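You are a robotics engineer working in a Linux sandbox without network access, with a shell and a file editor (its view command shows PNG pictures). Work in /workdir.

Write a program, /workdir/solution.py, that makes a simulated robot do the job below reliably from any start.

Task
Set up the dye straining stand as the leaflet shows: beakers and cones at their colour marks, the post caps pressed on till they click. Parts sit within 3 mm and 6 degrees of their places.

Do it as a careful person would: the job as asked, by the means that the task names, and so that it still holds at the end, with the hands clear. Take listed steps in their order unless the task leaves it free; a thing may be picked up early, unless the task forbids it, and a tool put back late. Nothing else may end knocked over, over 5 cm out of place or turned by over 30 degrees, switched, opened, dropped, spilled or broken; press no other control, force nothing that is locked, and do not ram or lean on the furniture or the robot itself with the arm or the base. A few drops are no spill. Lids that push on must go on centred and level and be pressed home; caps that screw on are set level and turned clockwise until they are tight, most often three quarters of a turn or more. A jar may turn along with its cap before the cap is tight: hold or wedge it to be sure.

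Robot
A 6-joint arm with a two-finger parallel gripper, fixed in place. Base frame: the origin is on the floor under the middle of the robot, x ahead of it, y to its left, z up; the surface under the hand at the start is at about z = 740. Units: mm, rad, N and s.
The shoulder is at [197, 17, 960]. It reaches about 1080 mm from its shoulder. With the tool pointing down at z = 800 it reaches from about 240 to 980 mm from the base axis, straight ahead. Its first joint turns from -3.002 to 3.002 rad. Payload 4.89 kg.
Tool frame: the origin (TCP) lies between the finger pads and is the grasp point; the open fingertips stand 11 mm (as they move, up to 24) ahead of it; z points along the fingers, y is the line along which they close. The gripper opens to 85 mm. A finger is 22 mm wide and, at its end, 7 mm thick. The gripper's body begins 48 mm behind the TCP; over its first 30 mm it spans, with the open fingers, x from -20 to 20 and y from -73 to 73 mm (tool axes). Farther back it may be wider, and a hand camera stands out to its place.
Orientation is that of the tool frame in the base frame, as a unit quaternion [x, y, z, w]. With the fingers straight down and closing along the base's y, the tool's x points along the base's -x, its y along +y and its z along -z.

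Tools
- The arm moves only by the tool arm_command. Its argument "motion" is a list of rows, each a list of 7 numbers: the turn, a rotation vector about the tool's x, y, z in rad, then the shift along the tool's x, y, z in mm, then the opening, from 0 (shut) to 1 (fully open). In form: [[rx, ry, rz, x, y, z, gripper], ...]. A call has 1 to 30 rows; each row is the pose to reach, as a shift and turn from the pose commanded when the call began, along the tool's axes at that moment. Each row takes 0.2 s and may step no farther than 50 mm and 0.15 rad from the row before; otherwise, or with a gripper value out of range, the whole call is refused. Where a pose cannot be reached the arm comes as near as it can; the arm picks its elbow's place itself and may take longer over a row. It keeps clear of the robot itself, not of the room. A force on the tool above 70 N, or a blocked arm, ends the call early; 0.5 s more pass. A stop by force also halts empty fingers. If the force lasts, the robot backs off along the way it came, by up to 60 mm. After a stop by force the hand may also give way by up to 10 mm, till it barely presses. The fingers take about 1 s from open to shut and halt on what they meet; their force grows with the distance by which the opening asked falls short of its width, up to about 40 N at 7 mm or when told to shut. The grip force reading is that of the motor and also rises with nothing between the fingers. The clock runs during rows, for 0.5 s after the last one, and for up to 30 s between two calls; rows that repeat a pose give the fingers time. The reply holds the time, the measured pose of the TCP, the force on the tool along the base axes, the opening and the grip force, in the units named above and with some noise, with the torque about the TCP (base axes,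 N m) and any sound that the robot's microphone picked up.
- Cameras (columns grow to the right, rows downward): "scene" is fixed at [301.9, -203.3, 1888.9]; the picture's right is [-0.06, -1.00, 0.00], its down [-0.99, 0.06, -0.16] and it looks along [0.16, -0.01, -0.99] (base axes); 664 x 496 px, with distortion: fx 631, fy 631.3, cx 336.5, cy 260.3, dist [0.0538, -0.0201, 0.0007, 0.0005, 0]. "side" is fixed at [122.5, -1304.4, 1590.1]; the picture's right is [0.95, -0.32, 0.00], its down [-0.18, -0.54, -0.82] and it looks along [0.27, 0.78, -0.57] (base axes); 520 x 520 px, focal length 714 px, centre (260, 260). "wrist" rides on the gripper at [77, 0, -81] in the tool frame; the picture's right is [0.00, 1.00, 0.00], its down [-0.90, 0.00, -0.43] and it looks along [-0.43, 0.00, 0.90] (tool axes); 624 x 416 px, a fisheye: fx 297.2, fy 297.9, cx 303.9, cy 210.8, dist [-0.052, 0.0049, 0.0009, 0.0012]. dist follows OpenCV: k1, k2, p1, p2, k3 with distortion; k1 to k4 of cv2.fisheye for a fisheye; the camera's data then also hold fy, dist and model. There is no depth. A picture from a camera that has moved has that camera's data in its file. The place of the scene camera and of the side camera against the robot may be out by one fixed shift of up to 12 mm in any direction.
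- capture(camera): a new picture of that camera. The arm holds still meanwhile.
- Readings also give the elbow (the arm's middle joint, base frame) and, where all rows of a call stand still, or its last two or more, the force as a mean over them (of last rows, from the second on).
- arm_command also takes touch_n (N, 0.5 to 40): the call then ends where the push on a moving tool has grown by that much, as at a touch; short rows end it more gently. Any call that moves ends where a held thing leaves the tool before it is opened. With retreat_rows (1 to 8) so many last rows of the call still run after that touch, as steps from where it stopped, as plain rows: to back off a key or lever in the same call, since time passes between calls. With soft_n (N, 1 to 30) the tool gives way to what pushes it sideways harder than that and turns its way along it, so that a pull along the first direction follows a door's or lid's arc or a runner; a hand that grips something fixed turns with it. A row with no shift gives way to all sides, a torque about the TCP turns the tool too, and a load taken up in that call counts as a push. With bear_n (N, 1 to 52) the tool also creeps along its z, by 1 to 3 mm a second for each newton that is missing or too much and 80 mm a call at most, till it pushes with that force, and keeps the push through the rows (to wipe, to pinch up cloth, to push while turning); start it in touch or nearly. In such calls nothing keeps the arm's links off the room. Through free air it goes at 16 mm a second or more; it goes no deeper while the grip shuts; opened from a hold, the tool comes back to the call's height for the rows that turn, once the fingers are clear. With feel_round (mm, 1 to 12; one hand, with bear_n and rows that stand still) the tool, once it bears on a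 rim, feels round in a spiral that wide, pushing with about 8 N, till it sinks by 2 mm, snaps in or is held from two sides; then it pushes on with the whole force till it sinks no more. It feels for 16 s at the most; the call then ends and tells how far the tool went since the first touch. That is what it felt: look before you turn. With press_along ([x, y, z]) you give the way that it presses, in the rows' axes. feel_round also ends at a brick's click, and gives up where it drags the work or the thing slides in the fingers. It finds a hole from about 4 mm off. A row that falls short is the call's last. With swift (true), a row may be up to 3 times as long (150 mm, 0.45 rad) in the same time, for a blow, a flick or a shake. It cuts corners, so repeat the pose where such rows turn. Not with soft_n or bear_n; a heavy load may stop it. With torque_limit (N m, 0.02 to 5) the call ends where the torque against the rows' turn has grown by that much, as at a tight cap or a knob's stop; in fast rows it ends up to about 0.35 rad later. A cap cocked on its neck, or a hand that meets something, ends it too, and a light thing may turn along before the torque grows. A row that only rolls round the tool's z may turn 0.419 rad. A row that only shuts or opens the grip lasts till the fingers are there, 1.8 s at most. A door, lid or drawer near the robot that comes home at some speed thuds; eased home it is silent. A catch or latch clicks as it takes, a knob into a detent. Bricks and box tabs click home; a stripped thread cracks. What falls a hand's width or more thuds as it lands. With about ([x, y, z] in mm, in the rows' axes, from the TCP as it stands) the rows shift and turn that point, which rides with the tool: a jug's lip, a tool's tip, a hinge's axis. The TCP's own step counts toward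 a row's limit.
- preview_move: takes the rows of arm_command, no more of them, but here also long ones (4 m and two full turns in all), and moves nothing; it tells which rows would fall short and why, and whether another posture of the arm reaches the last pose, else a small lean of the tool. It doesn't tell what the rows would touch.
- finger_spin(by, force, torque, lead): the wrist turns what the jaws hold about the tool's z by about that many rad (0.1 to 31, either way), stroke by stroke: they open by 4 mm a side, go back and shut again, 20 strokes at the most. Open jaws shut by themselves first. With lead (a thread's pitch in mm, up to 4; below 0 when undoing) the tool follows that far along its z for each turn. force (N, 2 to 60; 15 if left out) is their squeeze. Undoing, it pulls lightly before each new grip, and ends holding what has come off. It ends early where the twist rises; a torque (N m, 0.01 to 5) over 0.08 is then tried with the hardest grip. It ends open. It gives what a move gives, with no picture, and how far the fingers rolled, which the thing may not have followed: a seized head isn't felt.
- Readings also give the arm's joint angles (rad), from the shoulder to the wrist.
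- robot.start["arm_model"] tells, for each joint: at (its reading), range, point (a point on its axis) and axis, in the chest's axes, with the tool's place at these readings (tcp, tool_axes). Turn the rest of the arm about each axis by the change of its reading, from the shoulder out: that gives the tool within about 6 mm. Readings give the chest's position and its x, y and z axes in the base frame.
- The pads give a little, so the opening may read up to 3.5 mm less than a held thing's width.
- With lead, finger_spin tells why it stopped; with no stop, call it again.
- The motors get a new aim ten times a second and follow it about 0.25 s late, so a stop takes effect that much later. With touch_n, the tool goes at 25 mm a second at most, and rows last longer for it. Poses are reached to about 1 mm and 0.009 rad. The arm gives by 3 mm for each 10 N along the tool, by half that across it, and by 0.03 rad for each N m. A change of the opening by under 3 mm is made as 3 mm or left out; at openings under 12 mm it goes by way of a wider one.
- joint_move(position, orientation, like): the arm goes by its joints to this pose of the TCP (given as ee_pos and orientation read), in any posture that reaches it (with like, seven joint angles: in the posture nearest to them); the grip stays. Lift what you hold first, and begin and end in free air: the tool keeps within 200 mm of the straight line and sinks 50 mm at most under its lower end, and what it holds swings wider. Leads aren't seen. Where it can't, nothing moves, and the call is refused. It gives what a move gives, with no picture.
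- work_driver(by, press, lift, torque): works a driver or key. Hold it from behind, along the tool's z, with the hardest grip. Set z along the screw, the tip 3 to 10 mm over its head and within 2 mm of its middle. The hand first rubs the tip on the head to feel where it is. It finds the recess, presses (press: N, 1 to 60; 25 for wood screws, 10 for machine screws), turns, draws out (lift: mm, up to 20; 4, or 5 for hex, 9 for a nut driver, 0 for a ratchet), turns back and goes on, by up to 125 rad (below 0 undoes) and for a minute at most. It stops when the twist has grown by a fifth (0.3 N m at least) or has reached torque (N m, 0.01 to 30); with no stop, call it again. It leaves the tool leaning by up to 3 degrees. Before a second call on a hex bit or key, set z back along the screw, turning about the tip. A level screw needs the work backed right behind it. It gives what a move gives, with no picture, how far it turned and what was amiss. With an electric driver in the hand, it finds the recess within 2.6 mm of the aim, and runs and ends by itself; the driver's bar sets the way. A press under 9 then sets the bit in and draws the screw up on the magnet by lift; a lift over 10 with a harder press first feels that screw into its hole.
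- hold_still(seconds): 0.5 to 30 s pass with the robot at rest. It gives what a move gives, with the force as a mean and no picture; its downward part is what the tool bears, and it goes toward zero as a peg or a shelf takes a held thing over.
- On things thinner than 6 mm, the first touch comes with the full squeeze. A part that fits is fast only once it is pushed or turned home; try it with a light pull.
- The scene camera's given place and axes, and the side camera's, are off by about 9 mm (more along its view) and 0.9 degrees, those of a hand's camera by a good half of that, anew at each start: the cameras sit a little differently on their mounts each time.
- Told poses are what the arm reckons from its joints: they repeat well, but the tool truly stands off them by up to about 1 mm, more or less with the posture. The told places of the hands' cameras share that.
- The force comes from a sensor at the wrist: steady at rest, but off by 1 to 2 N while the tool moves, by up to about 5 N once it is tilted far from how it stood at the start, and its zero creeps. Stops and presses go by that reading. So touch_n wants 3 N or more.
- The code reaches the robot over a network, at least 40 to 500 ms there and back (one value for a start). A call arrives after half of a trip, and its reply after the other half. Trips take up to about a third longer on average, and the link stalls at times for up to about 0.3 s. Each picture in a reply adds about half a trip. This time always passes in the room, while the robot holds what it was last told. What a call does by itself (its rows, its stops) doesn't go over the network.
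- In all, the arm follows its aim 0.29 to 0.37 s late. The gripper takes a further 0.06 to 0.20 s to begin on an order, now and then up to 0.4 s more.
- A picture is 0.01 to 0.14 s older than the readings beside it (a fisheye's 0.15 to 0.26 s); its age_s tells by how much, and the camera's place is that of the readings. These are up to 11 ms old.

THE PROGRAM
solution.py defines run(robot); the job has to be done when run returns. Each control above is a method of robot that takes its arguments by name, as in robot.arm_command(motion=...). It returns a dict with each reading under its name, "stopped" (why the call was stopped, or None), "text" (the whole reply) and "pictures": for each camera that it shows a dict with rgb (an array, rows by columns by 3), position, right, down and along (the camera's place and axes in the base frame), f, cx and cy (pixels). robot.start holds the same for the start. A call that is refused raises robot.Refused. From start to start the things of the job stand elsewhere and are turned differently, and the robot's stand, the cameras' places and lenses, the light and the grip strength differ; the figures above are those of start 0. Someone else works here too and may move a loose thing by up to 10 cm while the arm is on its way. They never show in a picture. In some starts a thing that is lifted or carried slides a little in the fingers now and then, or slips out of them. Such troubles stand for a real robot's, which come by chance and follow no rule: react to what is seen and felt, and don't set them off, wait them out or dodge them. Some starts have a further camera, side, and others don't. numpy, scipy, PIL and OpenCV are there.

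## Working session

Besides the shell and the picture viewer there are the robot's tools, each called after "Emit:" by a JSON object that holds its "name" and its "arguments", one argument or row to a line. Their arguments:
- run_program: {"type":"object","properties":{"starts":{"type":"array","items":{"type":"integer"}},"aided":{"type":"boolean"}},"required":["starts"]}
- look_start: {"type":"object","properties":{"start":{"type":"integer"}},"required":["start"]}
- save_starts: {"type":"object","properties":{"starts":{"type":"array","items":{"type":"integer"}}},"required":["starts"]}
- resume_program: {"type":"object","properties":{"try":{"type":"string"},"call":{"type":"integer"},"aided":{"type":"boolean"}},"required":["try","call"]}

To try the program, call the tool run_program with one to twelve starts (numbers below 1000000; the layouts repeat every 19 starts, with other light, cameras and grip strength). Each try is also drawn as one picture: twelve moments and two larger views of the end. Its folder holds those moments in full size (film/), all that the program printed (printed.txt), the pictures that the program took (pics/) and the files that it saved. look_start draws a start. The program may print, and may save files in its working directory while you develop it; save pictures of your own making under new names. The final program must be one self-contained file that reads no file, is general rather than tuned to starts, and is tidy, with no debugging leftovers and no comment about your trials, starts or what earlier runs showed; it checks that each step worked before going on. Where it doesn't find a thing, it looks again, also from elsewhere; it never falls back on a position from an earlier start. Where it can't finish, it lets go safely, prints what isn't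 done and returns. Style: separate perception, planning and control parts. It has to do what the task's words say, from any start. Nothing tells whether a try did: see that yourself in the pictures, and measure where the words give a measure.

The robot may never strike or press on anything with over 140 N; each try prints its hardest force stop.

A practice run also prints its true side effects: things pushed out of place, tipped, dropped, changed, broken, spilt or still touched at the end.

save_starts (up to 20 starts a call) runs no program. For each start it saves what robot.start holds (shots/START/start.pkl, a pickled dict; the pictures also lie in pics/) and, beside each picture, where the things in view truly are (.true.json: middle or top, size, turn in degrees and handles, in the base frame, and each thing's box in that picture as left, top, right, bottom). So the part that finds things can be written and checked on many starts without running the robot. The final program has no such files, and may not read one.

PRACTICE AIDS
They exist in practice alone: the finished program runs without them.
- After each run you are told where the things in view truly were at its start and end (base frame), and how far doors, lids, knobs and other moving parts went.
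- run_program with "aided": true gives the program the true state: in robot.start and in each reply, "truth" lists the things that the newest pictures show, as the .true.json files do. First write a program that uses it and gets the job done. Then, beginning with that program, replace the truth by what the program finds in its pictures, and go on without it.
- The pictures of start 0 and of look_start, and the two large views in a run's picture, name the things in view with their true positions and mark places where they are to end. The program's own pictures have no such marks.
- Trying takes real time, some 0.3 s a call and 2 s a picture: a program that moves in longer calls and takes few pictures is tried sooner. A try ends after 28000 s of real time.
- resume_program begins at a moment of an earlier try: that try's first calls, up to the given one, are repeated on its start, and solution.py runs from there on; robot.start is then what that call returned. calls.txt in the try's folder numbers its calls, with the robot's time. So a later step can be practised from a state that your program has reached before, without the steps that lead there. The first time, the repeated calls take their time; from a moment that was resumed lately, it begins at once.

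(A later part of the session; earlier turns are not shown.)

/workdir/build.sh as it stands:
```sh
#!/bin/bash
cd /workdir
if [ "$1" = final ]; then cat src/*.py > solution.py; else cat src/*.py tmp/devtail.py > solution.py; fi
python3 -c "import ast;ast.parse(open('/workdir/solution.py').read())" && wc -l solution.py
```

Emit:
{"name": "run_program", "arguments": {
  "starts": [95,96,97,98,99,100,101,102,103,104,105,106]
}}

```text
start 95: the program ran to its end; ended at 793 s after 459 calls; force stops 0; side effects: none; picture: runs/025_start95/film.png
truly, at the start (base frame, mm): stand base middle [483.0, -240.0, 765.0], turned -90.0 degrees; well plate middle [316.0, 166.0, 755.0], turned -86.0 degrees; bridge middle [348.0, -240.0, 755.0], turned -90.0 degrees; square post middle [551.0, 140.0, 816.0], turned -90.0 degrees; square post middle [551.0, 60.0, 816.0], turned -90.0 degrees; yellow beaker middle [446.0, 63.0, 778.0], turned -90.0 degrees; yellow filter cone middle [549.0, -619.0, 789.0], turned -90.0 degrees; mesh sieve middle [458.0, -445.0, 759.0], turned 30.0 degrees; pink beaker middle [450.0, -54.0, 778.0], turned -90.0 degrees; pink filter cone middle [548.0, -471.0, 789.0], turned -90.0 degrees; mesh sieve middle [439.0, -538.0, 759.0], turned -90.0 degrees; teal beaker middle [427.0, 207.0, 774.0], turned 119.0 degrees; teal filter cone middle [549.0, -545.0, 789.0], turned -90.0 degrees; mesh sieve middle [361.0, -659.0, 759.0], turned 112.0 degrees; pestle middle [559.0, -41.0, 795.0], turned 25.0 degrees; post cap middle [322.0, -475.0, 758.0], turned -180.0 degrees
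truly, at the end (base frame, mm): stand base middle [483.0, -240.0, 765.0], turned -90.0 degrees; well plate middle [501.0, -239.0, 777.0], turned -90.0 degrees; bridge middle [501.0, -240.0, 872.0], turned -90.0 degrees; square post middle [501.0, -368.0, 822.0], turned -180.0 degrees; square post middle [500.0, -112.0, 822.0], turned -90.0 degrees; yellow beaker middle [501.0, -166.0, 800.0], turned -138.0 degrees; yellow filter cone middle [501.0, -165.0, 860.0], turned -75.0 degrees; mesh sieve middle [501.0, -165.0, 895.0], turned -17.0 degrees; pink beaker middle [501.0, -240.0, 800.0], turned -102.0 degrees; pink filter cone middle [502.0, -240.0, 860.0], turned -79.0 degrees; mesh sieve middle [501.0, -240.0, 895.0], turned -79.0 degrees; teal beaker middle [500.0, -313.0, 800.0], turned -32.0 degrees; teal filter cone middle [501.0, -314.0, 860.0], turned -75.0 degrees; mesh sieve middle [501.0, -314.0, 895.0], turned 142.0 degrees; pestle middle [447.0, -358.0, 801.0], turned 10.0 degrees; post cap middle [500.0, -111.0, 888.0], turned -150.0 degrees
Setback: the well plate slipped out of the fingers.
The stand is set up.

start 96: the program ran to its end; ended at 779 s after 495 calls; force stops 0; side effects: none; picture: runs/025_start96/film.png
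truly, at the start (base frame, mm): stand base middle [430.0, -240.0, 765.0], turned -90.0 degrees; well plate middle [331.0, 59.0, 755.0], turned 101.0 degrees; bridge middle [274.0, -227.0, 755.0], turned 102.0 degrees; square post middle [500.0, 140.0, 816.0], turned -90.0 degrees; square post middle [500.0, 60.0, 816.0], turned -90.0 degrees; yellow beaker middle [447.0, 60.0, 778.0], turned 74.0 degrees; yellow filter cone middle [495.0, -619.0, 789.0], turned -90.0 degrees; mesh sieve middle [407.0, -457.0, 759.0], turned -45.0 degrees; pink beaker middle [422.0, -17.0, 778.0], turned -7.0 degrees; pink filter cone middle [495.0, -471.0, 789.0], turned -90.0 degrees; mesh sieve middle [409.0, -556.0, 759.0], turned -22.0 degrees; teal beaker middle [435.0, 181.0, 778.0], turned -74.0 degrees; teal filter cone middle [495.0, -545.0, 789.0], turned -90.0 degrees; mesh sieve middle [398.0, -658.0, 759.0], turned 31.0 degrees; pestle middle [483.0, -57.0, 795.0], turned -80.0 degrees; post cap middle [262.0, -528.0, 758.0], turned -90.0 degrees
truly, at the end (base frame, mm): stand base middle [430.0, -240.0, 765.0], turned -90.0 degrees; well plate middle [448.0, -240.0, 777.0], turned 90.0 degrees; bridge middle [449.0, -240.0, 872.0], turned 90.0 degrees; square post middle [448.0, -368.0, 822.0], turned 180.0 degrees; square post middle [448.0, -112.0, 822.0], turned -90.0 degrees; yellow beaker middle [448.0, -167.0, 800.0], turned 29.0 degrees; yellow filter cone middle [449.0, -166.0, 860.0], turned -75.0 degrees; mesh sieve middle [449.0, -166.0, 895.0], turned -105.0 degrees; pink beaker middle [448.0, -241.0, 800.0], turned -22.0 degrees; pink filter cone middle [448.0, -240.0, 860.0], turned -75.0 degrees; mesh sieve middle [448.0, -240.0, 895.0], turned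 -53.0 degrees; teal beaker middle [448.0, -314.0, 800.0], turned -135.0 degrees; teal filter cone middle [449.0, -314.0, 860.0], turned -90.0 degrees; mesh sieve middle [449.0, -314.0, 895.0], turned 1.0 degrees; pestle middle [394.0, -357.0, 801.0], turned 10.0 degrees; post cap middle [448.0, -112.0, 887.0], turned -65.0 degrees
The stand is set up.

start 97: the program ran to its end; ended at 724 s after 396 calls; force stops 0; side effects: none; picture: runs/025_start97/film.png
truly, at the start (base frame, mm): stand base middle [530.0, -240.0, 765.0], turned -90.0 degrees; well plate middle [360.0, 54.0, 755.0], turned -110.0 degrees; bridge middle [358.0, -215.0, 755.0], turned -98.0 degrees; square post middle [600.0, 140.0, 816.0], turned -90.0 degrees; square post middle [600.0, 60.0, 816.0], turned -90.0 degrees; yellow beaker middle [495.0, 63.0, 778.0], turned -90.0 degrees; yellow filter cone middle [595.0, -619.0, 789.0], turned -90.0 degrees; mesh sieve middle [443.0, -436.0, 759.0], turned -80.0 degrees; pink beaker middle [531.0, -22.0, 778.0], turned 141.0 degrees; pink filter cone middle [595.0, -471.0, 789.0], turned -90.0 degrees; mesh sieve middle [498.0, -521.0, 759.0], turned -139.0 degrees; teal beaker middle [543.0, 135.0, 778.0], turned -46.0 degrees; teal filter cone middle [595.0, -545.0, 789.0], turned -90.0 degrees; mesh sieve middle [427.0, -638.0, 759.0], turned 111.0 degrees; pestle middle [594.0, 7.0, 795.0], turned 81.0 degrees; post cap middle [355.0, -529.0, 758.0], turned -107.0 degrees
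truly, at the end (base frame, mm): stand base middle [530.0, -240.0, 765.0], turned -90.0 degrees; well plate middle [548.0, -240.0, 777.0], turned -90.0 degrees; bridge middle [549.0, -240.0, 872.0], turned -90.0 degrees; square post middle [548.0, -368.0, 822.0], turned 180.0 degrees; square post middle [548.0, -112.0, 822.0], turned -90.0 degrees; yellow beaker middle [549.0, -167.0, 800.0], turned -136.0 degrees; yellow filter cone middle [549.0, -167.0, 860.0], turned -76.0 degrees; mesh sieve middle [548.0, -166.0, 895.0], turned -50.0 degrees; pink beaker middle [548.0, -240.0, 800.0], turned 126.0 degrees; pink filter cone middle [548.0, -240.0, 860.0], turned -90.0 degrees; mesh sieve middle [548.0, -240.0, 895.0], turned -154.0 degrees; teal beaker middle [548.0, -315.0, 800.0], turned -106.0 degrees; teal filter cone middle [549.0, -315.0, 860.0], turned -75.0 degrees; mesh sieve middle [548.0, -314.0, 895.0], turned 142.0 degrees; pestle middle [494.0, -357.0, 801.0], turned 96.0 degrees; post cap middle [548.0, -112.0, 887.0], turned -33.0 degrees
The stand is set up.

start 98: the program ran to its end; ended at 699 s after 462 calls; force stops 0; side effects: none; picture: runs/025_start98/film.png
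truly, at the start (base frame, mm): stand base middle [430.0, -390.0, 765.0], turned -90.0 degrees; well plate middle [295.0, -85.0, 755.0], turned -90.0 degrees; bridge middle [277.0, -446.0, 755.0], turned -100.0 degrees; square post middle [500.0, -10.0, 816.0], turned -90.0 degrees; square post middle [500.0, -90.0, 816.0], turned -90.0 degrees; yellow beaker middle [395.0, -87.0, 778.0], turned -90.0 degrees; yellow filter cone middle [495.0, -769.0, 789.0], turned -90.0 degrees; mesh sieve middle [385.0, -602.0, 759.0], turned -90.0 degrees; pink beaker middle [480.0, -160.0, 778.0], turned -172.0 degrees; pink filter cone middle [495.0, -621.0, 789.0], turned -90.0 degrees; mesh sieve middle [407.0, -771.0, 759.0], turned 70.0 degrees; teal beaker middle [395.0, -5.0, 778.0], turned -90.0 degrees; teal filter cone middle [495.0, -695.0, 789.0], turned -90.0 degrees; mesh sieve middle [313.0, -777.0, 759.0], turned -100.0 degrees; pestle middle [524.0, -225.0, 795.0], turned -33.0 degrees; post cap middle [295.0, -630.0, 758.0], turned -90.0 degrees
truly, at the end (base frame, mm): stand base middle [430.0, -390.0, 765.0], turned -90.0 degrees; well plate middle [448.0, -390.0, 777.0], turned -90.0 degrees; bridge middle [448.0, -390.0, 872.0], turned -90.0 degrees; square post middle [448.0, -518.0, 822.0], turned 180.0 degrees; square post middle [448.0, -262.0, 822.0], turned 180.0 degrees; yellow beaker middle [448.0, -317.0, 800.0], turned -119.0 degrees; yellow filter cone middle [448.0, -316.0, 860.0], turned -74.0 degrees; mesh sieve middle [448.0, -316.0, 895.0], turned -75.0 degrees; pink beaker middle [448.0, -391.0, 800.0], turned 174.0 degrees; pink filter cone middle [449.0, -391.0, 860.0], turned -90.0 degrees; mesh sieve middle [449.0, -390.0,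 895.0], turned 24.0 degrees; teal beaker middle [448.0, -464.0, 800.0], turned -45.0 degrees; teal filter cone middle [449.0, -464.0, 860.0], turned -91.0 degrees; mesh sieve middle [449.0, -464.0, 895.0], turned -86.0 degrees; pestle middle [394.0, -508.0, 801.0], turned -33.0 degrees; post cap middle [448.0, -262.0, 887.0], turned -59.0 degrees
The stand is set up.

start 99: the program ran to its end; ended at 784 s after 462 calls; force stops 1, the hardest at 70 N; side effects: none; picture: runs/025_start99/film.png
truly, at the start (base frame, mm): stand base middle [480.0, -290.0, 765.0], turned -90.0 degrees; well plate middle [334.0, -23.0, 755.0], turned -97.0 degrees; bridge middle [345.0, -290.0, 755.0], turned -90.0 degrees; square post middle [550.0, 90.0, 816.0], turned -90.0 degrees; square post middle [550.0, 10.0, 816.0], turned -90.0 degrees; yellow beaker middle [420.0, 1.0, 778.0], turned -160.0 degrees; yellow filter cone middle [545.0, -669.0, 789.0], turned -90.0 degrees; mesh sieve middle [415.0, -514.0, 759.0], turned -96.0 degrees; pink beaker middle [504.0, -54.0, 778.0], turned -176.0 degrees; pink filter cone middle [545.0, -521.0, 789.0], turned -90.0 degrees; mesh sieve middle [435.0, -588.0, 759.0], turned -90.0 degrees; teal beaker middle [492.0, 89.0, 778.0], turned -62.0 degrees; teal filter cone middle [545.0, -595.0, 789.0], turned -90.0 degrees; mesh sieve middle [372.0, -685.0, 759.0], turned -25.0 degrees; pestle middle [571.0, -116.0, 795.0], turned 18.0 degrees; post cap middle [332.0, -511.0, 758.0], turned 127.0 degrees
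truly, at the end (base frame, mm): stand base middle [480.0, -290.0, 765.0], turned -90.0 degrees; well plate middle [498.0, -290.0, 777.0], turned 90.0 degrees; bridge middle [498.0, -291.0, 872.0], turned -90.0 degrees; square post middle [498.0, -418.0, 822.0], turned 180.0 degrees; square post middle [499.0, -162.0, 822.0], turned -90.0 degrees; yellow beaker middle [499.0, -217.0, 800.0], turned 154.0 degrees; yellow filter cone middle [499.0, -217.0, 860.0], turned -75.0 degrees; mesh sieve middle [499.0, -217.0, 895.0], turned -66.0 degrees; pink beaker middle [499.0, -290.0, 800.0], turned 169.0 degrees; pink filter cone middle [499.0, -291.0, 860.0], turned -78.0 degrees; mesh sieve middle [499.0, -291.0, 895.0], turned -75.0 degrees; teal beaker middle [499.0, -364.0, 800.0], turned -121.0 degrees; teal filter cone middle [499.0, -365.0, 860.0], turned -91.0 degrees; mesh sieve middle [499.0, -365.0, 895.0], turned -10.0 degrees; pestle middle [445.0, -408.0, 801.0], turned 12.0 degrees; post cap middle [498.0, -162.0, 888.0], turned -158.0 degrees
The stand is set up.

start 100: the program ran to its end; ended at 703 s after 389 calls; force stops 0; side effects: none; picture: runs/025_start100/film.png
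truly, at the start (base frame, mm): stand base middle [535.0, -190.0, 765.0], turned -89.0 degrees; well plate middle [356.0, 189.0, 755.0], turned 93.0 degrees; bridge middle [366.0, -168.0, 755.0], turned 92.0 degrees; square post middle [602.0, 191.0, 816.0], turned -89.0 degrees; square post middle [602.0, 111.0, 816.0], turned -89.0 degrees; yellow beaker middle [497.0, 113.0, 778.0], turned -89.0 degrees; yellow filter cone middle [603.0, -568.0, 789.0], turned -89.0 degrees; mesh sieve middle [455.0, -405.0, 759.0], turned -179.0 degrees; pink beaker middle [473.0, 46.0, 778.0], turned 101.0 degrees; pink filter cone middle [602.0, -420.0, 789.0], turned -89.0 degrees; mesh sieve middle [493.0, -488.0, 759.0], turned -89.0 degrees; teal beaker middle [531.0, 188.0, 778.0], turned -109.0 degrees; teal filter cone middle [603.0, -494.0, 789.0], turned -89.0 degrees; mesh sieve middle [463.0, -574.0, 759.0], turned -120.0 degrees; pestle middle [553.0, 21.0, 795.0], turned 119.0 degrees; post cap middle [398.0, -364.0, 758.0], turned 129.0 degrees
truly, at the end (base frame, mm): stand base middle [535.0, -190.0, 765.0], turned -89.0 degrees; well plate middle [553.0, -190.0, 777.0], turned -90.0 degrees; bridge middle [554.0, -190.0, 872.0], turned 91.0 degrees; square post middle [555.0, -318.0, 822.0], turned -180.0 degrees; square post middle [552.0, -62.0, 822.0], turned -89.0 degrees; yellow beaker middle [552.0, -116.0, 800.0], turned -164.0 degrees; yellow filter cone middle [553.0, -116.0, 860.0], turned -75.0 degrees; mesh sieve middle [553.0, -116.0, 895.0], turned -150.0 degrees; pink beaker middle [554.0, -190.0, 800.0], turned 86.0 degrees; pink filter cone middle [553.0, -190.0, 860.0], turned -90.0 degrees; mesh sieve middle [553.0, -190.0, 895.0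], turned -75.0 degrees; teal beaker middle [553.0, -264.0, 800.0], turned -169.0 degrees; teal filter cone middle [554.0, -264.0, 860.0], turned -74.0 degrees; mesh sieve middle [554.0, -264.0, 895.0], turned -104.0 degrees; pestle middle [500.0, -308.0, 801.0], turned 164.0 degrees; post cap middle [552.0, -62.0, 887.0], turned -170.0 degrees
The stand is set up.

start 101: the program ran to its end; ended at 828 s after 399 calls; force stops 0; side effects: none; picture: runs/025_start101/film.png
truly, at the start (base frame, mm): stand base middle [530.0, -290.0, 765.0], turned -90.0 degrees; well plate middle [370.0, 77.0, 755.0], turned 67.0 degrees; bridge middle [395.0, -290.0, 755.0], turned -90.0 degrees; square post middle [600.0, 90.0, 816.0], turned -90.0 degrees; square post middle [600.0, 10.0, 816.0], turned -90.0 degrees; yellow beaker middle [517.0, 23.0, 778.0], turned -157.0 degrees; yellow filter cone middle [595.0, -669.0, 789.0], turned -90.0 degrees; mesh sieve middle [485.0, -502.0, 759.0], turned -90.0 degrees; pink beaker middle [498.0, -95.0, 778.0], turned 95.0 degrees; pink filter cone middle [595.0, -521.0, 789.0], turned -90.0 degrees; mesh sieve middle [405.0, -682.0, 759.0], turned 93.0 degrees; teal beaker middle [493.0, 140.0, 778.0], turned 79.0 degrees; teal filter cone middle [595.0, -595.0, 789.0], turned -90.0 degrees; mesh sieve middle [514.0, -608.0, 759.0], turned 100.0 degrees; pestle middle [557.0, -51.0, 795.0], turned 36.0 degrees; post cap middle [383.0, -496.0, 758.0], turned -35.0 degrees
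truly, at the end (base frame, mm): stand base middle [530.0, -290.0, 765.0], turned -90.0 degrees; well plate middle [548.0, -290.0, 777.0], turned -90.0 degrees; bridge middle [549.0, -290.0, 872.0], turned -90.0 degrees; square post middle [549.0, -418.0, 822.0], turned -180.0 degrees; square post middle [548.0, -162.0, 822.0], turned -90.0 degrees; yellow beaker middle [548.0, -215.0, 800.0], turned 159.0 degrees; yellow filter cone middle [549.0, -216.0, 860.0], turned -78.0 degrees; mesh sieve middle [549.0, -216.0, 895.0], turned -75.0 degrees; pink beaker middle [548.0, -290.0, 800.0], turned 145.0 degrees; pink filter cone middle [549.0, -291.0, 860.0], turned -75.0 degrees; mesh sieve middle [549.0, -364.0, 895.0], turned 124.0 degrees; teal beaker middle [548.0, -364.0, 800.0], turned 19.0 degrees; teal filter cone middle [549.0, -364.0, 860.0], turned -76.0 degrees; mesh sieve middle [549.0, -290.0, 895.0], turned 71.0 degrees; pestle middle [494.0, -408.0, 801.0], turned 48.0 degrees; post cap middle [548.0, -162.0, 887.0], turned 40.0 degrees
The stand is set up.

start 102: the program ran to its end; ended at 973 s after 418 calls; force stops 0; side effects: none; picture: runs/025_start102/film.png
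truly, at the start (base frame, mm): stand base middle [532.0, -296.0, 765.0], turned -89.0 degrees; well plate middle [366.0, 53.0, 755.0], turned 80.0 degrees; bridge middle [387.0, -286.0, 755.0], turned 103.0 degrees; square post middle [598.0, 85.0, 816.0], turned -89.0 degrees; square post middle [599.0, 5.0, 816.0], turned -89.0 degrees; yellow beaker middle [524.0, 11.0, 778.0], turned -135.0 degrees; yellow filter cone middle [601.0, -674.0, 789.0], turned -89.0 degrees; mesh sieve middle [515.0, -516.0, 759.0], turned 87.0 degrees; pink beaker middle [511.0, -76.0, 778.0], turned 167.0 degrees; pink filter cone middle [599.0, -526.0, 789.0], turned -89.0 degrees; mesh sieve middle [424.0, -542.0, 759.0], turned -64.0 degrees; teal beaker middle [473.0, 88.0, 778.0], turned -3.0 degrees; teal filter cone middle [600.0, -600.0, 789.0], turned -89.0 degrees; mesh sieve middle [514.0, -708.0, 759.0], turned 71.0 degrees; pestle middle [576.0, -75.0, 795.0], turned -67.0 degrees; post cap middle [359.0, -580.0, 758.0], turned -91.0 degrees
truly, at the end (base frame, mm): stand base middle [532.0, -296.0, 765.0], turned -89.0 degrees; well plate middle [550.0, -296.0, 777.0], turned 91.0 degrees; bridge middle [551.0, -296.0, 872.0], turned 91.0 degrees; square post middle [552.0, -424.0, 822.0], turned -179.0 degrees; square post middle [549.0, -168.0, 822.0], turned 1.0 degrees; yellow beaker middle [549.0, -222.0, 800.0], turned -180.0 degrees; yellow filter cone middle [549.0, -222.0, 860.0], turned -75.0 degrees; mesh sieve middle [549.0, -221.0, 895.0], turned 27.0 degrees; pink beaker middle [550.0, -296.0, 800.0], turned 152.0 degrees; pink filter cone middle [550.0, -296.0, 860.0], turned -74.0 degrees; mesh sieve middle [550.0, -296.0, 895.0], turned -34.0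 degrees; teal beaker middle [552.0, -371.0, 800.0], turned -63.0 degrees; teal filter cone middle [552.0, -370.0, 860.0], turned -75.0 degrees; mesh sieve middle [551.0, -370.0, 895.0], turned 40.0 degrees; pestle middle [498.0, -414.0, 801.0], turned -37.0 degrees; post cap middle [549.0, -168.0, 887.0], turned -12.0 degrees
Setback: the post slipped out of the fingers.
The stand is set up.

start 103: the program ran to its end; ended at 927 s after 481 calls; force stops 0; side effects: none; picture: runs/025_start103/film.png
truly, at the start (base frame, mm): stand base middle [532.0, -377.0, 765.0], turned 100.0 degrees; well plate middle [377.0, -16.0, 755.0], turned -93.0 degrees; bridge middle [391.0, -390.0, 755.0], turned -90.0 degrees; square post middle [593.0, -9.0, 816.0], turned -90.0 degrees; square post middle [594.0, -89.0, 816.0], turned -90.0 degrees; yellow beaker middle [489.0, -87.0, 778.0], turned -90.0 degrees; yellow filter cone middle [594.0, -768.0, 789.0], turned -90.0 degrees; mesh sieve middle [483.0, -602.0, 759.0], turned -90.0 degrees; pink beaker middle [517.0, -156.0, 778.0], turned -118.0 degrees; pink filter cone middle [593.0, -620.0, 789.0], turned -90.0 degrees; mesh sieve middle [484.0, -688.0, 759.0], turned -90.0 degrees; teal beaker middle [473.0, -22.0, 778.0], turned 1.0 degrees; teal filter cone middle [594.0, -694.0, 789.0], turned -90.0 degrees; mesh sieve middle [518.0, -766.0, 759.0], turned -97.0 degrees; pestle middle [606.0, -129.0, 795.0], turned -154.0 degrees; post cap middle [308.0, -574.0, 749.0], turned 169.0 degrees
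truly, at the end (base frame, mm): stand base middle [532.0, -377.0, 765.0], turned 100.0 degrees; well plate middle [514.0, -380.0, 777.0], turned 100.0 degrees; bridge middle [515.0, -380.0, 872.0], turned -81.0 degrees; square post middle [493.0, -255.0, 822.0], turned -170.0 degrees; square post middle [536.0, -507.0, 822.0], turned -80.0 degrees; yellow beaker middle [527.0, -454.0, 800.0], turned -120.0 degrees; yellow filter cone middle [527.0, -454.0, 860.0], turned -90.0 degrees; mesh sieve middle [526.0, -453.0, 895.0], turned -90.0 degrees; pink beaker middle [515.0, -380.0, 800.0], turned -148.0 degrees; pink filter cone middle [514.0, -380.0, 860.0], turned -90.0 degrees; mesh sieve middle [514.0, -379.0, 895.0], turned -91.0 degrees; teal beaker middle [502.0, -307.0, 800.0], turned -44.0 degrees; teal filter cone middle [503.0, -308.0, 860.0], turned -75.0 degrees; mesh sieve middle [502.0, -308.0, 895.0], turned -142.0 degrees; pestle middle [548.0, -255.0, 801.0], turned -108.0 degrees; post cap middle [493.0, -255.0, 887.0], turned -102.0 degrees
Setback: the post slipped out of the fingers.
The stand is set up.

start 104: the program ran to its end; ended at 1014 s after 541 calls; force stops 0; side effects: none; picture: runs/025_start104/film.png
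truly, at the start (base frame, mm): stand base middle [480.0, -190.0, 765.0], turned -90.0 degrees; well plate middle [335.0, 80.0, 755.0], turned -87.0 degrees; bridge middle [345.0, -190.0, 755.0], turned -90.0 degrees; square post middle [550.0, 190.0, 816.0], turned -90.0 degrees; square post middle [550.0, 110.0, 816.0], turned -90.0 degrees; yellow beaker middle [496.0, 131.0, 778.0], turned -176.0 degrees; yellow filter cone middle [545.0, -569.0, 789.0], turned -90.0 degrees; mesh sieve middle [399.0, -389.0, 759.0], turned -166.0 degrees; pink beaker middle [460.0, 14.0, 778.0], turned -87.0 degrees; pink filter cone middle [545.0, -421.0, 789.0], turned -90.0 degrees; mesh sieve middle [435.0, -488.0, 759.0], turned -90.0 degrees; teal beaker middle [473.0, 214.0, 778.0], turned -149.0 degrees; teal filter cone middle [545.0, -495.0, 789.0], turned -90.0 degrees; mesh sieve middle [395.0, -574.0, 759.0], turned 166.0 degrees; pestle middle [449.0, 77.0, 795.0], turned 178.0 degrees; post cap middle [255.0, -438.0, 749.0], turned -148.0 degrees
truly, at the end (base frame, mm): stand base middle [480.0, -190.0, 765.0], turned -90.0 degrees; well plate middle [499.0, -190.0, 777.0], turned 90.0 degrees; bridge middle [498.0, -190.0, 872.0], turned -90.0 degrees; square post middle [498.0, -318.0, 822.0], turned 180.0 degrees; square post middle [498.0, -62.0, 822.0], turned -90.0 degrees; yellow beaker middle [499.0, -117.0, 800.0], turned 124.0 degrees; yellow filter cone middle [499.0, -117.0, 860.0], turned -75.0 degrees; mesh sieve middle [499.0, -116.0, 895.0], turned -136.0 degrees; pink beaker middle [499.0, -190.0, 800.0], turned -102.0 degrees; pink filter cone middle [499.0, -190.0, 860.0], turned -75.0 degrees; mesh sieve middle [500.0, -190.0, 895.0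], turned -75.0 degrees; teal beaker middle [498.0, -264.0, 800.0], turned 136.0 degrees; teal filter cone middle [499.0, -265.0, 860.0], turned -75.0 degrees; mesh sieve middle [499.0, -264.0, 895.0], turned -164.0 degrees; pestle middle [444.0, -308.0, 801.0], turned -167.0 degrees; post cap middle [498.0, -318.0, 887.0], turned -106.0 degrees
Setback: the fingers did not close on the well plate.
The stand is set up.

start 105: the program ran to its end; ended at 743 s after 439 calls; force stops 0; side effects: none; picture: runs/025_start105/film.png
truly, at the start (base frame, mm): stand base middle [530.0, -240.0, 765.0], turned -90.0 degrees; well plate middle [358.0, 82.0, 755.0], turned 94.0 degrees; bridge middle [345.0, -211.0, 754.0], turned -89.0 degrees; square post middle [600.0, 140.0, 816.0], turned -90.0 degrees; square post middle [600.0, 60.0, 816.0], turned -90.0 degrees; yellow beaker middle [450.0, 75.0, 778.0], turned -46.0 degrees; yellow filter cone middle [595.0, -619.0, 789.0], turned -90.0 degrees; mesh sieve middle [485.0, -452.0, 759.0], turned -90.0 degrees; pink beaker middle [535.0, 38.0, 778.0], turned 65.0 degrees; pink filter cone middle [595.0, -471.0, 789.0], turned -90.0 degrees; mesh sieve middle [514.0, -571.0, 759.0], turned 17.0 degrees; teal beaker middle [492.0, 180.0, 778.0], turned 66.0 degrees; teal filter cone middle [595.0, -545.0, 789.0], turned -90.0 degrees; mesh sieve middle [397.0, -628.0, 759.0], turned 105.0 degrees; pestle middle [470.0, -46.0, 795.0], turned 25.0 degrees; post cap middle [395.0, -480.0, 758.0], turned -90.0 degrees
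truly, at the end (base frame, mm): stand base middle [530.0, -240.0, 765.0], turned -90.0 degrees; well plate middle [548.0, -240.0, 777.0], turned -90.0 degrees; bridge middle [548.0, -240.0, 872.0], turned -90.0 degrees; square post middle [548.0, -368.0, 822.0], turned 180.0 degrees; square post middle [548.0, -112.0, 822.0], turned -91.0 degrees; yellow beaker middle [548.0, -167.0, 800.0], turned -92.0 degrees; yellow filter cone middle [548.0, -167.0, 860.0], turned -76.0 degrees; mesh sieve middle [548.0, -166.0, 895.0], turned -60.0 degrees; pink beaker middle [548.0, -240.0, 800.0], turned 35.0 degrees; pink filter cone middle [549.0, -241.0, 860.0], turned -85.0 degrees; mesh sieve middle [549.0, -241.0, 895.0], turned -12.0 degrees; teal beaker middle [548.0, -315.0, 800.0], turned 6.0 degrees; teal filter cone middle [548.0, -315.0, 860.0], turned -75.0 degrees; mesh sieve middle [548.0, -314.0, 895.0], turned 135.0 degrees; pestle middle [494.0, -357.0, 801.0], turned 59.0 degrees; post cap middle [548.0, -112.0, 887.0], turned -60.0 degrees
The stand is set up.

start 106: the program ran to its end; ended at 833 s after 579 calls; force stops 0; side effects: none; picture: runs/025_start106/film.png
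truly, at the start (base frame, mm): stand base middle [480.0, -290.0, 765.0], turned -90.0 degrees; well plate middle [345.0, 15.0, 755.0], turned -90.0 degrees; bridge middle [345.0, -290.0, 755.0], turned -90.0 degrees; square post middle [550.0, 90.0, 816.0], turned -90.0 degrees; square post middle [550.0, 10.0, 816.0], turned -90.0 degrees; yellow beaker middle [445.0, 13.0, 778.0], turned -90.0 degrees; yellow filter cone middle [545.0, -669.0, 789.0], turned -90.0 degrees; mesh sieve middle [415.0, -510.0, 759.0], turned 3.0 degrees; pink beaker middle [460.0, -69.0, 778.0], turned -159.0 degrees; pink filter cone middle [545.0, -521.0, 789.0], turned -90.0 degrees; mesh sieve middle [456.0, -652.0, 759.0], turned -69.0 degrees; teal beaker middle [423.0, 92.0, 778.0], turned -99.0 degrees; teal filter cone middle [545.0, -595.0, 789.0], turned -90.0 degrees; mesh sieve middle [347.0, -699.0, 759.0], turned 30.0 degrees; pestle middle [540.0, -93.0, 795.0], turned 90.0 degrees; post cap middle [259.0, -483.0, 749.0], turned -30.0 degrees
truly, at the end (base frame, mm): stand base middle [480.0, -290.0, 765.0], turned -90.0 degrees; well plate middle [498.0, -290.0, 777.0], turned -90.0 degrees; bridge middle [499.0, -290.0, 872.0], turned -90.0 degrees; square post middle [499.0, -418.0, 822.0], turned -180.0 degrees; square post middle [498.0, -162.0, 822.0], turned -90.0 degrees; yellow beaker middle [498.0, -217.0, 800.0], turned -137.0 degrees; yellow filter cone middle [499.0, -216.0, 860.0], turned -75.0 degrees; mesh sieve middle [499.0, -217.0, 895.0], turned 33.0 degrees; pink beaker middle [499.0, -290.0, 800.0], turned -174.0 degrees; pink filter cone middle [499.0, -291.0, 860.0], turned -76.0 degrees; mesh sieve middle [498.0, -290.0, 895.0], turned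 -100.0 degrees; teal beaker middle [499.0, -364.0, 800.0], turned -160.0 degrees; teal filter cone middle [499.0, -365.0, 860.0], turned -91.0 degrees; mesh sieve middle [499.0, -365.0, 895.0], turned 45.0 degrees; pestle middle [445.0, -408.0, 801.0], turned 150.0 degrees; post cap middle [499.0, -418.0, 887.0], turned 131.0 degrees
The stand is set up.
```

```bash
cd /workdir/runs/025_start99; ls . film; cat printed.txt; grep -v "preview_move\|capture\|arm_command$" calls.txt | head; ls pics | wc -l; ls pics | head -5; grep -v preview calls.txt | awk '{printf "%s:%s%s ", $1,$2,substr($4,1,1)}' | fold -w 200
```

```text
.:
calls.txt
film
film.png
pics
printed.txt
solution.py

film:
00_0s.png
01_29s.png
02_80s.png
03_105s.png
04_137s.png
05_175s.png
06_252s.png
07_317s.png
08_399s.png
09_506s.png
10_699s.png
11_784s.png
The stand is set up.
236
000_scene.json
000_scene.png
000_side.json
000_side.png
000_wrist.json
1:1.0a 2:2.9a 3:3.5c 4:7.0a 5:7.6c 6:10.2a 7:10.8c 8:15.0a 9:15.6c 10:21.8a 11:22.5c 13:28.6a 14:29.2c 16:31.9a 17:32.5c 19:35.2a 20:35.8c 22:38.4a 23:39.0c 25:41.7a 26:42.3c 75:85.7a 76:86.4c 77:88.2
a 78:91.7a 79:94.2a 80:96.3c 81:98.3a 82:105.2a 83:106.7a 84:107.3c 85:109.7a 86:112.3a 87:113.0c 88:114.4a 89:115.6a 90:118.9a 91:119.5c 92:121.1a 93:123.0a 94:124.4a 95:125.0c 96:130.0a 97:130.6c 98
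:132.5a 99:136.9a 100:139.1a 101:139.7c 102:141.7a 103:146.2a 104:146.8c 105:149.6a 106:150.2c 107:151.6a 108:152.9a 109:156.6a 110:157.2c 111:158.7a 112:161.0a 113:162.8a 114:163.4c 115:166.4a 116:16
7.0c 117:168.8a 118:173.2a 119:175.3a 120:175.9c 121:177.9a 123:185.1a 124:187.9a 125:188.4c 126:191.3a 127:191.9c 128:193.3a 129:194.6a 130:198.5a 131:199.1c 132:200.9a 133:203.1a 134:205.0a 135:205.
6c 158:216.8a 159:217.4c 160:219.2a 161:222.5a 162:224.9a 163:225.5c 164:227.5a 165:232.4a 166:233.0c 167:235.9a 168:236.5c 169:238.0a 170:239.2a 171:242.6a 172:243.2c 173:244.6a 174:246.2a 175:247.7a
 176:248.3c 177:251.5a 178:252.1c 179:253.9a 180:257.2a 181:259.4a 182:260.0c 183:262.0a 185:269.2a 186:270.2a 187:270.8c 188:273.7a 189:274.3c 190:275.7a 191:277.0a 192:280.3a 193:280.9c 194:282.4a 1
95:284.1a 196:285.5a 197:286.1c 198:290.3a 199:290.8c 200:292.6a 201:295.9a 202:298.1a 203:298.7c 204:300.7a 206:307.9a 207:310.6a 208:311.2c 209:314.0a 210:314.7c 211:316.2a 212:317.5a 213:321.0a 214
:321.6c 215:323.2a 216:324.8a 217:326.3a 218:326.9c 221:330.5a 222:331.1c 224:333.2a 225:336.4a 226:338.5a 227:339.1c 228:341.3a 229:344.0a 230:344.6c 231:347.2a 232:349.8a 233:350.4c 234:351.9a 235:3
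53.1a 236:358.1a 237:358.7c 238:360.2a 239:362.0a 240:363.4a 241:364.0c 243:367.1a 244:367.7c 246:372.2a 247:372.9c 249:377.3a 250:377.9c 252:386.2a 253:389.2a 254:389.8c 256:394.3a 257:394.9c 259:399
.4a 260:400.0c 261:407.7a 262:408.3c 263:410.1a 264:413.4a 265:415.6a 266:416.2c 267:418.2a 269:425.3a 270:425.9c 271:428.7a 272:429.4c 273:430.8a 274:432.1a 275:435.3a 276:435.9c 277:437.5a 278:439.1
a 279:440.9a 280:442.3a 281:445.1a 282:447.6a 283:449.4a 284:451.1a 285:453.3a 286:453.9c 287:458.4a 288:459.0c 289:460.8a 290:464.0a 291:466.1a 292:466.6c 293:468.6a 294:472.5a 295:473.1c 296:475.9a 
297:476.6c 298:478.0a 299:479.2a 300:482.5a 301:483.1c 302:484.5a 303:486.1a 304:487.8a 305:489.2a 306:492.0a 307:494.5a 308:496.3a 309:497.9a 310:500.2a 311:500.8c 312:505.6a 313:506.2c 314:508.1a 31
5:511.4a 316:513.4a 317:514.0c 318:516.0a 320:523.3a 321:526.0a 322:526.6c 323:529.4a 324:530.0c 325:531.5a 326:532.7a 327:537.8a 328:538.4c 329:540.0a 330:541.6a 331:543.0a 332:543.6c 333:547.2a 334:
547.8c 335:549.6a 336:552.9a 337:555.2a 338:555.9c 339:557.9a 341:565.1a 342:566.1a 343:566.7c 344:570.0a 345:570.7c 346:572.1a 347:573.4a 348:578.5a 349:579.1c 350:580.7a 351:582.3a 352:583.7a 353:58
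4.4c 354:588.0a 355:588.6c 356:590.4a 357:593.6a 358:595.9a 359:596.5c 360:598.5a 361:602.6a 362:603.1c 363:606.0a 364:606.6c 365:608.0a 366:609.2a 367:614.3a 368:614.9c 369:616.5a 370:618.1a 371:619.
5a 372:620.2c 373:623.4a 374:624.0c 375:625.9a 376:629.1a 377:631.3a 378:632.0c 379:634.0a 381:640.6a 382:641.2c 383:644.0a 384:644.6c 385:646.1a 386:647.3a 387:650.8a 388:651.4c 389:652.8a 390:654.4a
 391:655.9a 392:656.5c 393:660.9a 394:661.5c 395:663.3a 396:666.5a 397:668.8a 398:669.4c 399:671.4a 401:677.6a 402:678.1c 403:681.0a 404:681.6c 405:683.0a 406:684.3a 407:687.5a 408:688.1c 409:689.6a 4
10:691.3a 411:692.8a 412:693.4c 413:698.0a 414:698.5c 415:700.3a 416:703.5a 417:705.8a 418:706.4c 419:708.4a 420:713.7a 421:714.3c 422:717.1a 423:717.7c 424:719.1a 425:720.4a 426:723.5a 427:724.1c 428
:725.7a 429:727.4a 430:728.8a 431:729.4c 432:734.7a 433:735.3c 434:737.2a 435:740.5a 436:741.9a 437:742.5c 438:744.5a 440:751.8a 441:755.0a 442:755.6c 443:759.1a 444:759.7c 445:761.2a 446:762.4a 447:7
64.4a 448:765.0c 449:767.1a 450:768.4a 451:769.0c 452:770.5a 453:772.2a 454:774.1a 455:774.7c 457:778.1a 458:778.7c 460:781.3a 461:781.9c 462:783.5a 
```

View /workdir/runs/025_start99/film.png

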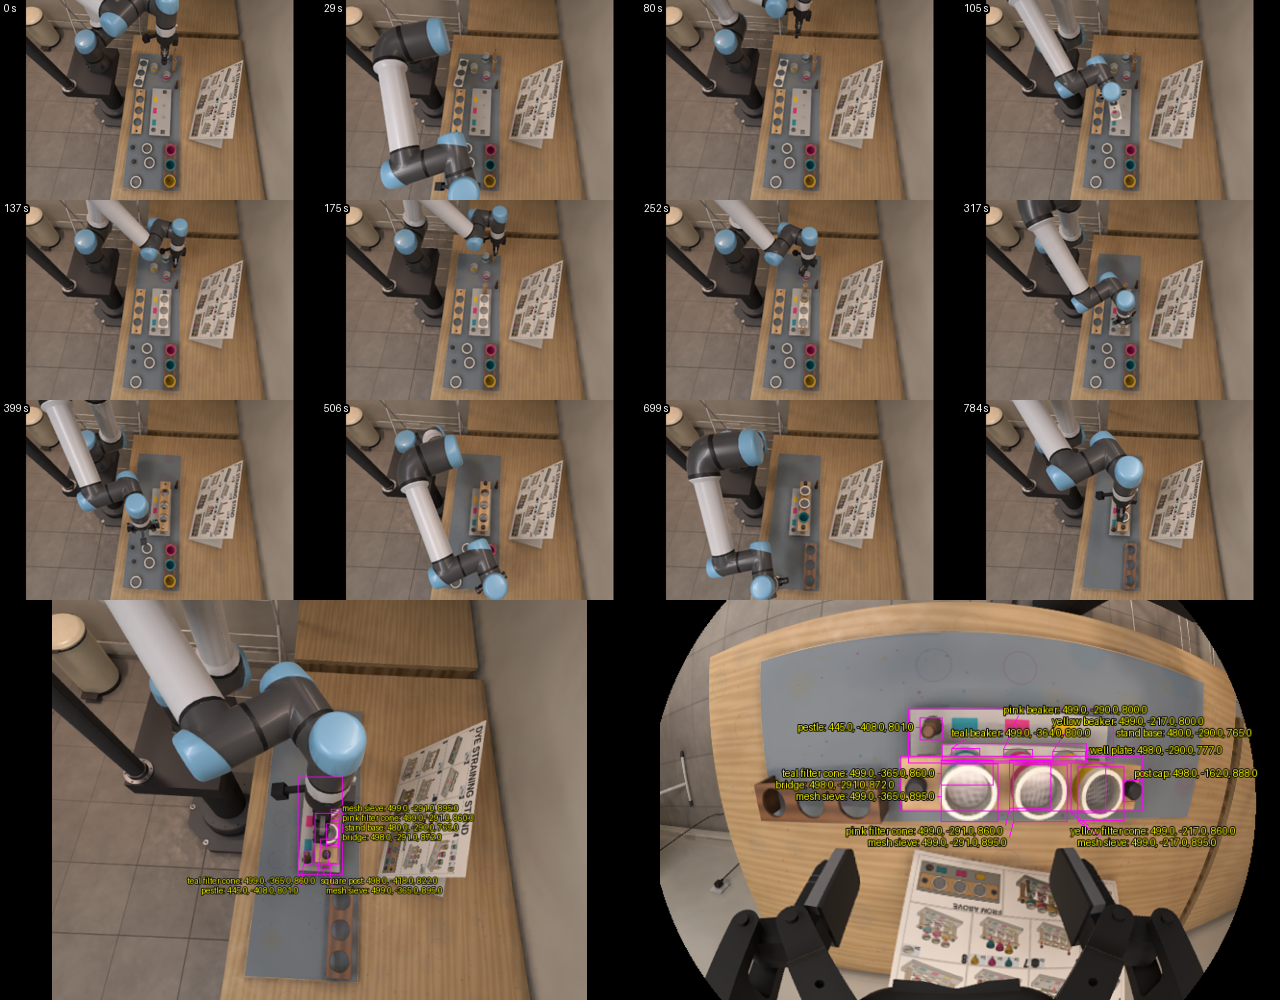

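```bash
cd /workdir; ./build.sh
```

```text
2408 solution.py
```

Emit:
{"name": "run_program", "arguments": {
  "starts": [99,104],
  "aided": true
}}

```text
start 99: the program crashed; ended at 1545 s after 787 calls; force stops 0; side effects: ds pestle on the floor; picture: runs/026_start99/film.png
truly, at the start (base frame, mm): stand base middle [480.0, -290.0, 765.0], turned -90.0 degrees; well plate middle [334.0, -23.0, 755.0], turned -97.0 degrees; bridge middle [345.0, -290.0, 755.0], turned -90.0 degrees; square post middle [550.0, 90.0, 816.0], turned -90.0 degrees; square post middle [550.0, 10.0, 816.0], turned -90.0 degrees; yellow beaker middle [420.0, 1.0, 778.0], turned -160.0 degrees; yellow filter cone middle [545.0, -669.0, 789.0], turned -90.0 degrees; mesh sieve middle [415.0, -514.0, 759.0], turned -96.0 degrees; pink beaker middle [504.0, -54.0, 778.0], turned -176.0 degrees; pink filter cone middle [545.0, -521.0, 789.0], turned -90.0 degrees; mesh sieve middle [435.0, -588.0, 759.0], turned -90.0 degrees; teal beaker middle [492.0, 89.0, 778.0], turned -62.0 degrees; teal filter cone middle [545.0, -595.0, 789.0], turned -90.0 degrees; mesh sieve middle [372.0, -685.0, 759.0], turned -25.0 degrees; pestle middle [571.0, -116.0, 795.0], turned 18.0 degrees; post cap middle [332.0, -511.0, 758.0], turned 127.0 degrees
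truly, at the end (base frame, mm): stand base middle [480.0, -290.0, 765.0], turned -90.0 degrees; well plate middle [498.0, -290.0, 777.0], turned 90.0 degrees; bridge middle [498.0, -290.0, 872.0], turned -90.0 degrees; square post middle [498.0, -418.0, 822.0], turned 180.0 degrees; square post middle [498.0, -162.0, 822.0], turned -90.0 degrees; yellow beaker middle [499.0, -217.0, 800.0], turned 155.0 degrees; yellow filter cone middle [499.0, -216.0, 860.0], turned -77.0 degrees; mesh sieve middle [499.0, -216.0, 895.0], turned -66.0 degrees; pink beaker middle [499.0, -290.0, 800.0], turned 168.0 degrees; pink filter cone middle [499.0, -290.0, 860.0], turned -56.0 degrees; mesh sieve middle [500.0, -290.0, 895.0], turned -76.0 degrees; teal beaker middle [498.0, -365.0, 800.0], turned -109.0 degrees; teal filter cone middle [499.0, -365.0, 860.0], turned -90.0 degrees; mesh sieve middle [499.0, -364.0, 895.0], turned -10.0 degrees; pestle middle [573.0, -1107.0, 11.0], turned 9.0 degrees; post cap middle [498.0, -162.0, 888.0], turned 157.0 degrees
Setback: the teal beaker slipped out of the fingers.
Setback: the pink cone slipped out of the fingers.
Setback: the pestle slipped out of the fingers.
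Setback: no pestle was found that the hand can take.
Setback: no pestle was found that the hand can take.
Setback: no pestle was found that the hand can take.
Setback: no pestle was found that the hand can take.
practice time is up

start 104: the program ran to its end; ended at 968 s after 521 calls; force stops 0; side effects: none; picture: runs/026_start104/film.png
truly, at the start (base frame, mm): stand base middle [480.0, -190.0, 765.0], turned -90.0 degrees; well plate middle [335.0, 80.0, 755.0], turned -87.0 degrees; bridge middle [345.0, -190.0, 755.0], turned -90.0 degrees; square post middle [550.0, 190.0, 816.0], turned -90.0 degrees; square post middle [550.0, 110.0, 816.0], turned -90.0 degrees; yellow beaker middle [496.0, 131.0, 778.0], turned -176.0 degrees; yellow filter cone middle [545.0, -569.0, 789.0], turned -90.0 degrees; mesh sieve middle [399.0, -389.0, 759.0], turned -166.0 degrees; pink beaker middle [460.0, 14.0, 778.0], turned -87.0 degrees; pink filter cone middle [545.0, -421.0, 789.0], turned -90.0 degrees; mesh sieve middle [435.0, -488.0, 759.0], turned -90.0 degrees; teal beaker middle [473.0, 214.0, 778.0], turned -149.0 degrees; teal filter cone middle [545.0, -495.0, 789.0], turned -90.0 degrees; mesh sieve middle [395.0, -574.0, 759.0], turned 166.0 degrees; pestle middle [449.0, 77.0, 795.0], turned 178.0 degrees; post cap middle [255.0, -438.0, 749.0], turned -148.0 degrees
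truly, at the end (base frame, mm): stand base middle [480.0, -190.0, 765.0], turned -90.0 degrees; well plate middle [498.0, -190.0, 777.0], turned -90.0 degrees; bridge middle [499.0, -190.0, 872.0], turned -90.0 degrees; square post middle [498.0, -318.0, 822.0], turned 180.0 degrees; square post middle [499.0, -62.0, 822.0], turned -90.0 degrees; yellow beaker middle [498.0, -117.0, 800.0], turned 124.0 degrees; yellow filter cone middle [499.0, -117.0, 860.0], turned -75.0 degrees; mesh sieve middle [500.0, -116.0, 895.0], turned -136.0 degrees; pink beaker middle [498.0, -190.0, 800.0], turned -102.0 degrees; pink filter cone middle [499.0, -191.0, 860.0], turned -76.0 degrees; mesh sieve middle [499.0, -190.0, 895.0], turned -75.0 degrees; teal beaker middle [498.0, -265.0, 800.0], turned 135.0 degrees; teal filter cone middle [499.0, -264.0, 860.0], turned -76.0 degrees; mesh sieve middle [499.0, -264.0, 895.0], turned -164.0 degrees; pestle middle [444.0, -308.0, 801.0], turned -167.0 degrees; post cap middle [498.0, -318.0, 887.0], turned -104.0 degrees
The stand is set up.
```

```bash
cd /workdir; n=$(grep -n "STEP pestle" runs/026_start99/dev.txt | head -1 | cut -d: -f1); sed -n "$n,+45p" runs/026_start99/dev.txt | cut -c1-230; grep -n "SETBACK" -B6 runs/026_start99/dev.txt | head -24 | cut -c1-200
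```

```text
STEP pestle t=826 real=1465 call=504
    misfit [318.79  -4.79   0.4 ]
  plan loose pestle 0 final (571.5 -114.8 747.4 | yaw -0.0 tilt 0.0) lean 6/6 yaw 0/0 open 32
   look 123 t=832 aim-view [ 0.85 -0.64 -0.38] 0.20
  locate loose pestle 0 True (570.8 -115.1 747.4 | yaw 7.2 tilt 0.0) moved [-0.7  -0.3   0.03] sup 0.88
   send 12 {'touch_n': 4} ok short [ 0.24  0.17 -0.25] F [-1.   0.8  0.1] op 32.0 
   look 124 t=840 aim-view [0.33 0.06 0.24] 0.20
    held sup 0.76 n 131 d [-0.03  0.3  -0.  ] rot [ 0.25  0.   -0.03] FRESH
    TRUE pestle in tool [ 2.71 -0.84 45.22] err [0.6  1.13 2.01] tilt 0 est 0.3
  grasped op 17.7 of 17.6 gf 20.4
   send 12 {} NOT short [  32.     -0.52 -111.43] F [-1.3  1.2 -0.1] op 9.9 heard: thud stopped in row 6: the held thing left the tool; the commanded pose is now the measured one
SETBACK the pestle slipped out of the fingers
   look 125 t=855 aim-view [ 0.35  0.24 -0.28] 0.26
   send 7 {} ok short [-0.71 -0.16  0.72] F [-0.6  0.4 -0.3] op 84.7 heard: thud
   look 126 t=858 aim-view [-0.86 -0.21  0.6 ] 0.45
    stand True [-0.12 -0.3   0.25] 0.02
  inspect [('well plate', np.float64(0.91), 239), ('first post', np.float64(0.45), 12), ('second post', np.float64(0.64), 12), ('yellow beaker', np.float64(0.7), 49), ('pink beaker', np.float64(0.51), 65), ('teal beaker', np.float
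STEP pestle t=858 real=1520 call=520
   look 127 t=862 aim-view [-0.28 -0.49 -0.38] 0.30
  locate loose pestle 0 True (417.8 -408.3 774.3 | yaw 0.1 tilt 2.6) moved [ 3.27 -0.97  8.28] sup 0.64
   look 128 t=867 aim-view [ 0.68  0.09 -0.04] 0.14
   look 129 t=872 aim-view [-0.23  0.57  0.26] 0.30
   look 130 t=877 aim-view [-0.07 -1.01 -0.05] 0.13
  study loose pestle 0 False (417.8 -408.3 774.3 | yaw 0.1 tilt 2.6) moved [0. 0. 0.] sup 0.16 TRUE square post err [-82.2   10.26  -1.7 ] tilt 0
   look 131 t=883 aim-view [-0.05  1.1   0.09] 0.31
  locate loose pestle 0 True (245.2 -238.6 752.7 | yaw -44.7 tilt 18.9) moved [-159.84  158.8   -24.14] sup 0.54
   look 132 t=891 aim-view [-0.15 -0.44  0.25] 0.16
   look 133 t=896 aim-view [-0.31  0.36  0.2 ] 0.29
   look 134 t=901 aim-view [ 0.32 -1.03 -0.33] 0.24
  study loose pestle 0 False (245.2 -238.6 752.7 | yaw -44.7 tilt 18.9) moved [0. 0. 0.] sup 0.08 TRUE stand base err [-224.05   41.06   31.16] tilt 0
   look 135 t=908 aim-view [-0.33 -0.39 -0.06] 0.17
   look 136 t=912 aim-view [-0.11  0.57  1.35] 0.04
   look 137 t=915 aim-view [ 0.98 -0.14  0.44] 0.08
   look 138 t=918 aim-view [ 0.12  0.07 -0.2 ] 0.29
   look 139 t=922 aim-view [ 1.15 -0.19 -0.21] 0.25
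  parts missing ['pestle'] mat True []
  parts missing ['pestle'] mat True []
   look 140 t=955 aim-view [ 0.34 -0.31  0.41] 0.04
   look 141 t=958 aim-view [-0.3   0.55 -0.63] 0.05
   look 142 t=961 aim-view [ 0.15 -0.08  0.01] 0.08
   look 143 t=964 aim-view [ 0.16 -0.02 -0.17] 0.10
   look 144 t=968 aim-view [ 0.46  0.07 -1.13] 0.26
   look 145 t=971 aim-view [-0.17 -0.36  0.4 ] 0.16
  parts missing ['pestle'] mat True []
  parts missing ['pestle'] mat True []
   look 146 t=1006 aim-view [-0.02  0.36  0.18] 0.45
180-   send 12 {'touch_n': 4} ok short [-0.12  0.44  0.54] F [-0.1  0.   0.7] op 61.9 
181-   look 42 t=294 aim-view [-0.31 -0.2  -0.51] 0.34
182-    held sup 0.79 n 67 d [0.92 0.23 0.  ] rot [0.07 0.   0.  ] FRESH
183-    TRUE teal beaker in tool [ 0.05 -0.62 25.23] err [0.88 0.85 0.51] tilt 0 est 0.4
184-  grasped op 47.6 of 48 gf 33.2
185-   send 30 {} NOT short [  -7.9  -338.02   83.02] F [-0.1 -0.1 -0.2] op 39.4 stopped in row 9: the held thing left the tool; the commanded pose is now the measured one
186:SETBACK the teal beaker slipped out of the fingers
--
379-   send 12 {'touch_n': 4} ok short [-0.23 -0.52  0.62] F [-0.1  0.1  0.3] op 70.0 
380-   look 86 t=606 aim-view [-0.31 -0.26 -0.53] 0.35
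381-    held sup 0.62 n 157 d [0.18 0.25 0.  ] rot [0.14 0.   0.02] FRESH
382-    TRUE pink filter cone in tool [-1.51 -0.72 40.21] err [ 1.69  0.97 -0.09] tilt 0 est 0.4
383-  grasped op 52.7 of 56.2 gf 21.1
384-   send 30 {} NOT short [123.4   87.85  93.43] F [-0.1 -0.4 -0.5] op 48.3 stopped in row 17: the held thing left the tool; the commanded pose is now the measured one
385:SETBACK the pink cone slipped out of the fingers
--
569-   send 12 {'touch_n': 4} ok short [ 0.24  0.17 -0.25] F [-1.   0.8  0.1] op 32.0 
570-   look 124 t=840 aim-view [0.33 0.06 0.24] 0.20
571-    held sup 0.76 n 131 d [-0.03  0.3  -0.  ] rot [ 0.25  0.   -0.03] FRESH
572-    TRUE pestle in tool [ 2.71 -0.84 45.22] err [0.6  1.13 2.01] tilt 0 est 0.3
573-  grasped op 17.7 of 17.6 gf 20.4
574-   send 12 {} NOT short [  32.     -0.52 -111.43] F [-1.3  1.2 -0.1] op 9.9 heard: thud stopped in row 6: the held thing left the tool; the commanded pose is now the measured one
575:SETBACK the pestle slipped out of the fingers
--
```

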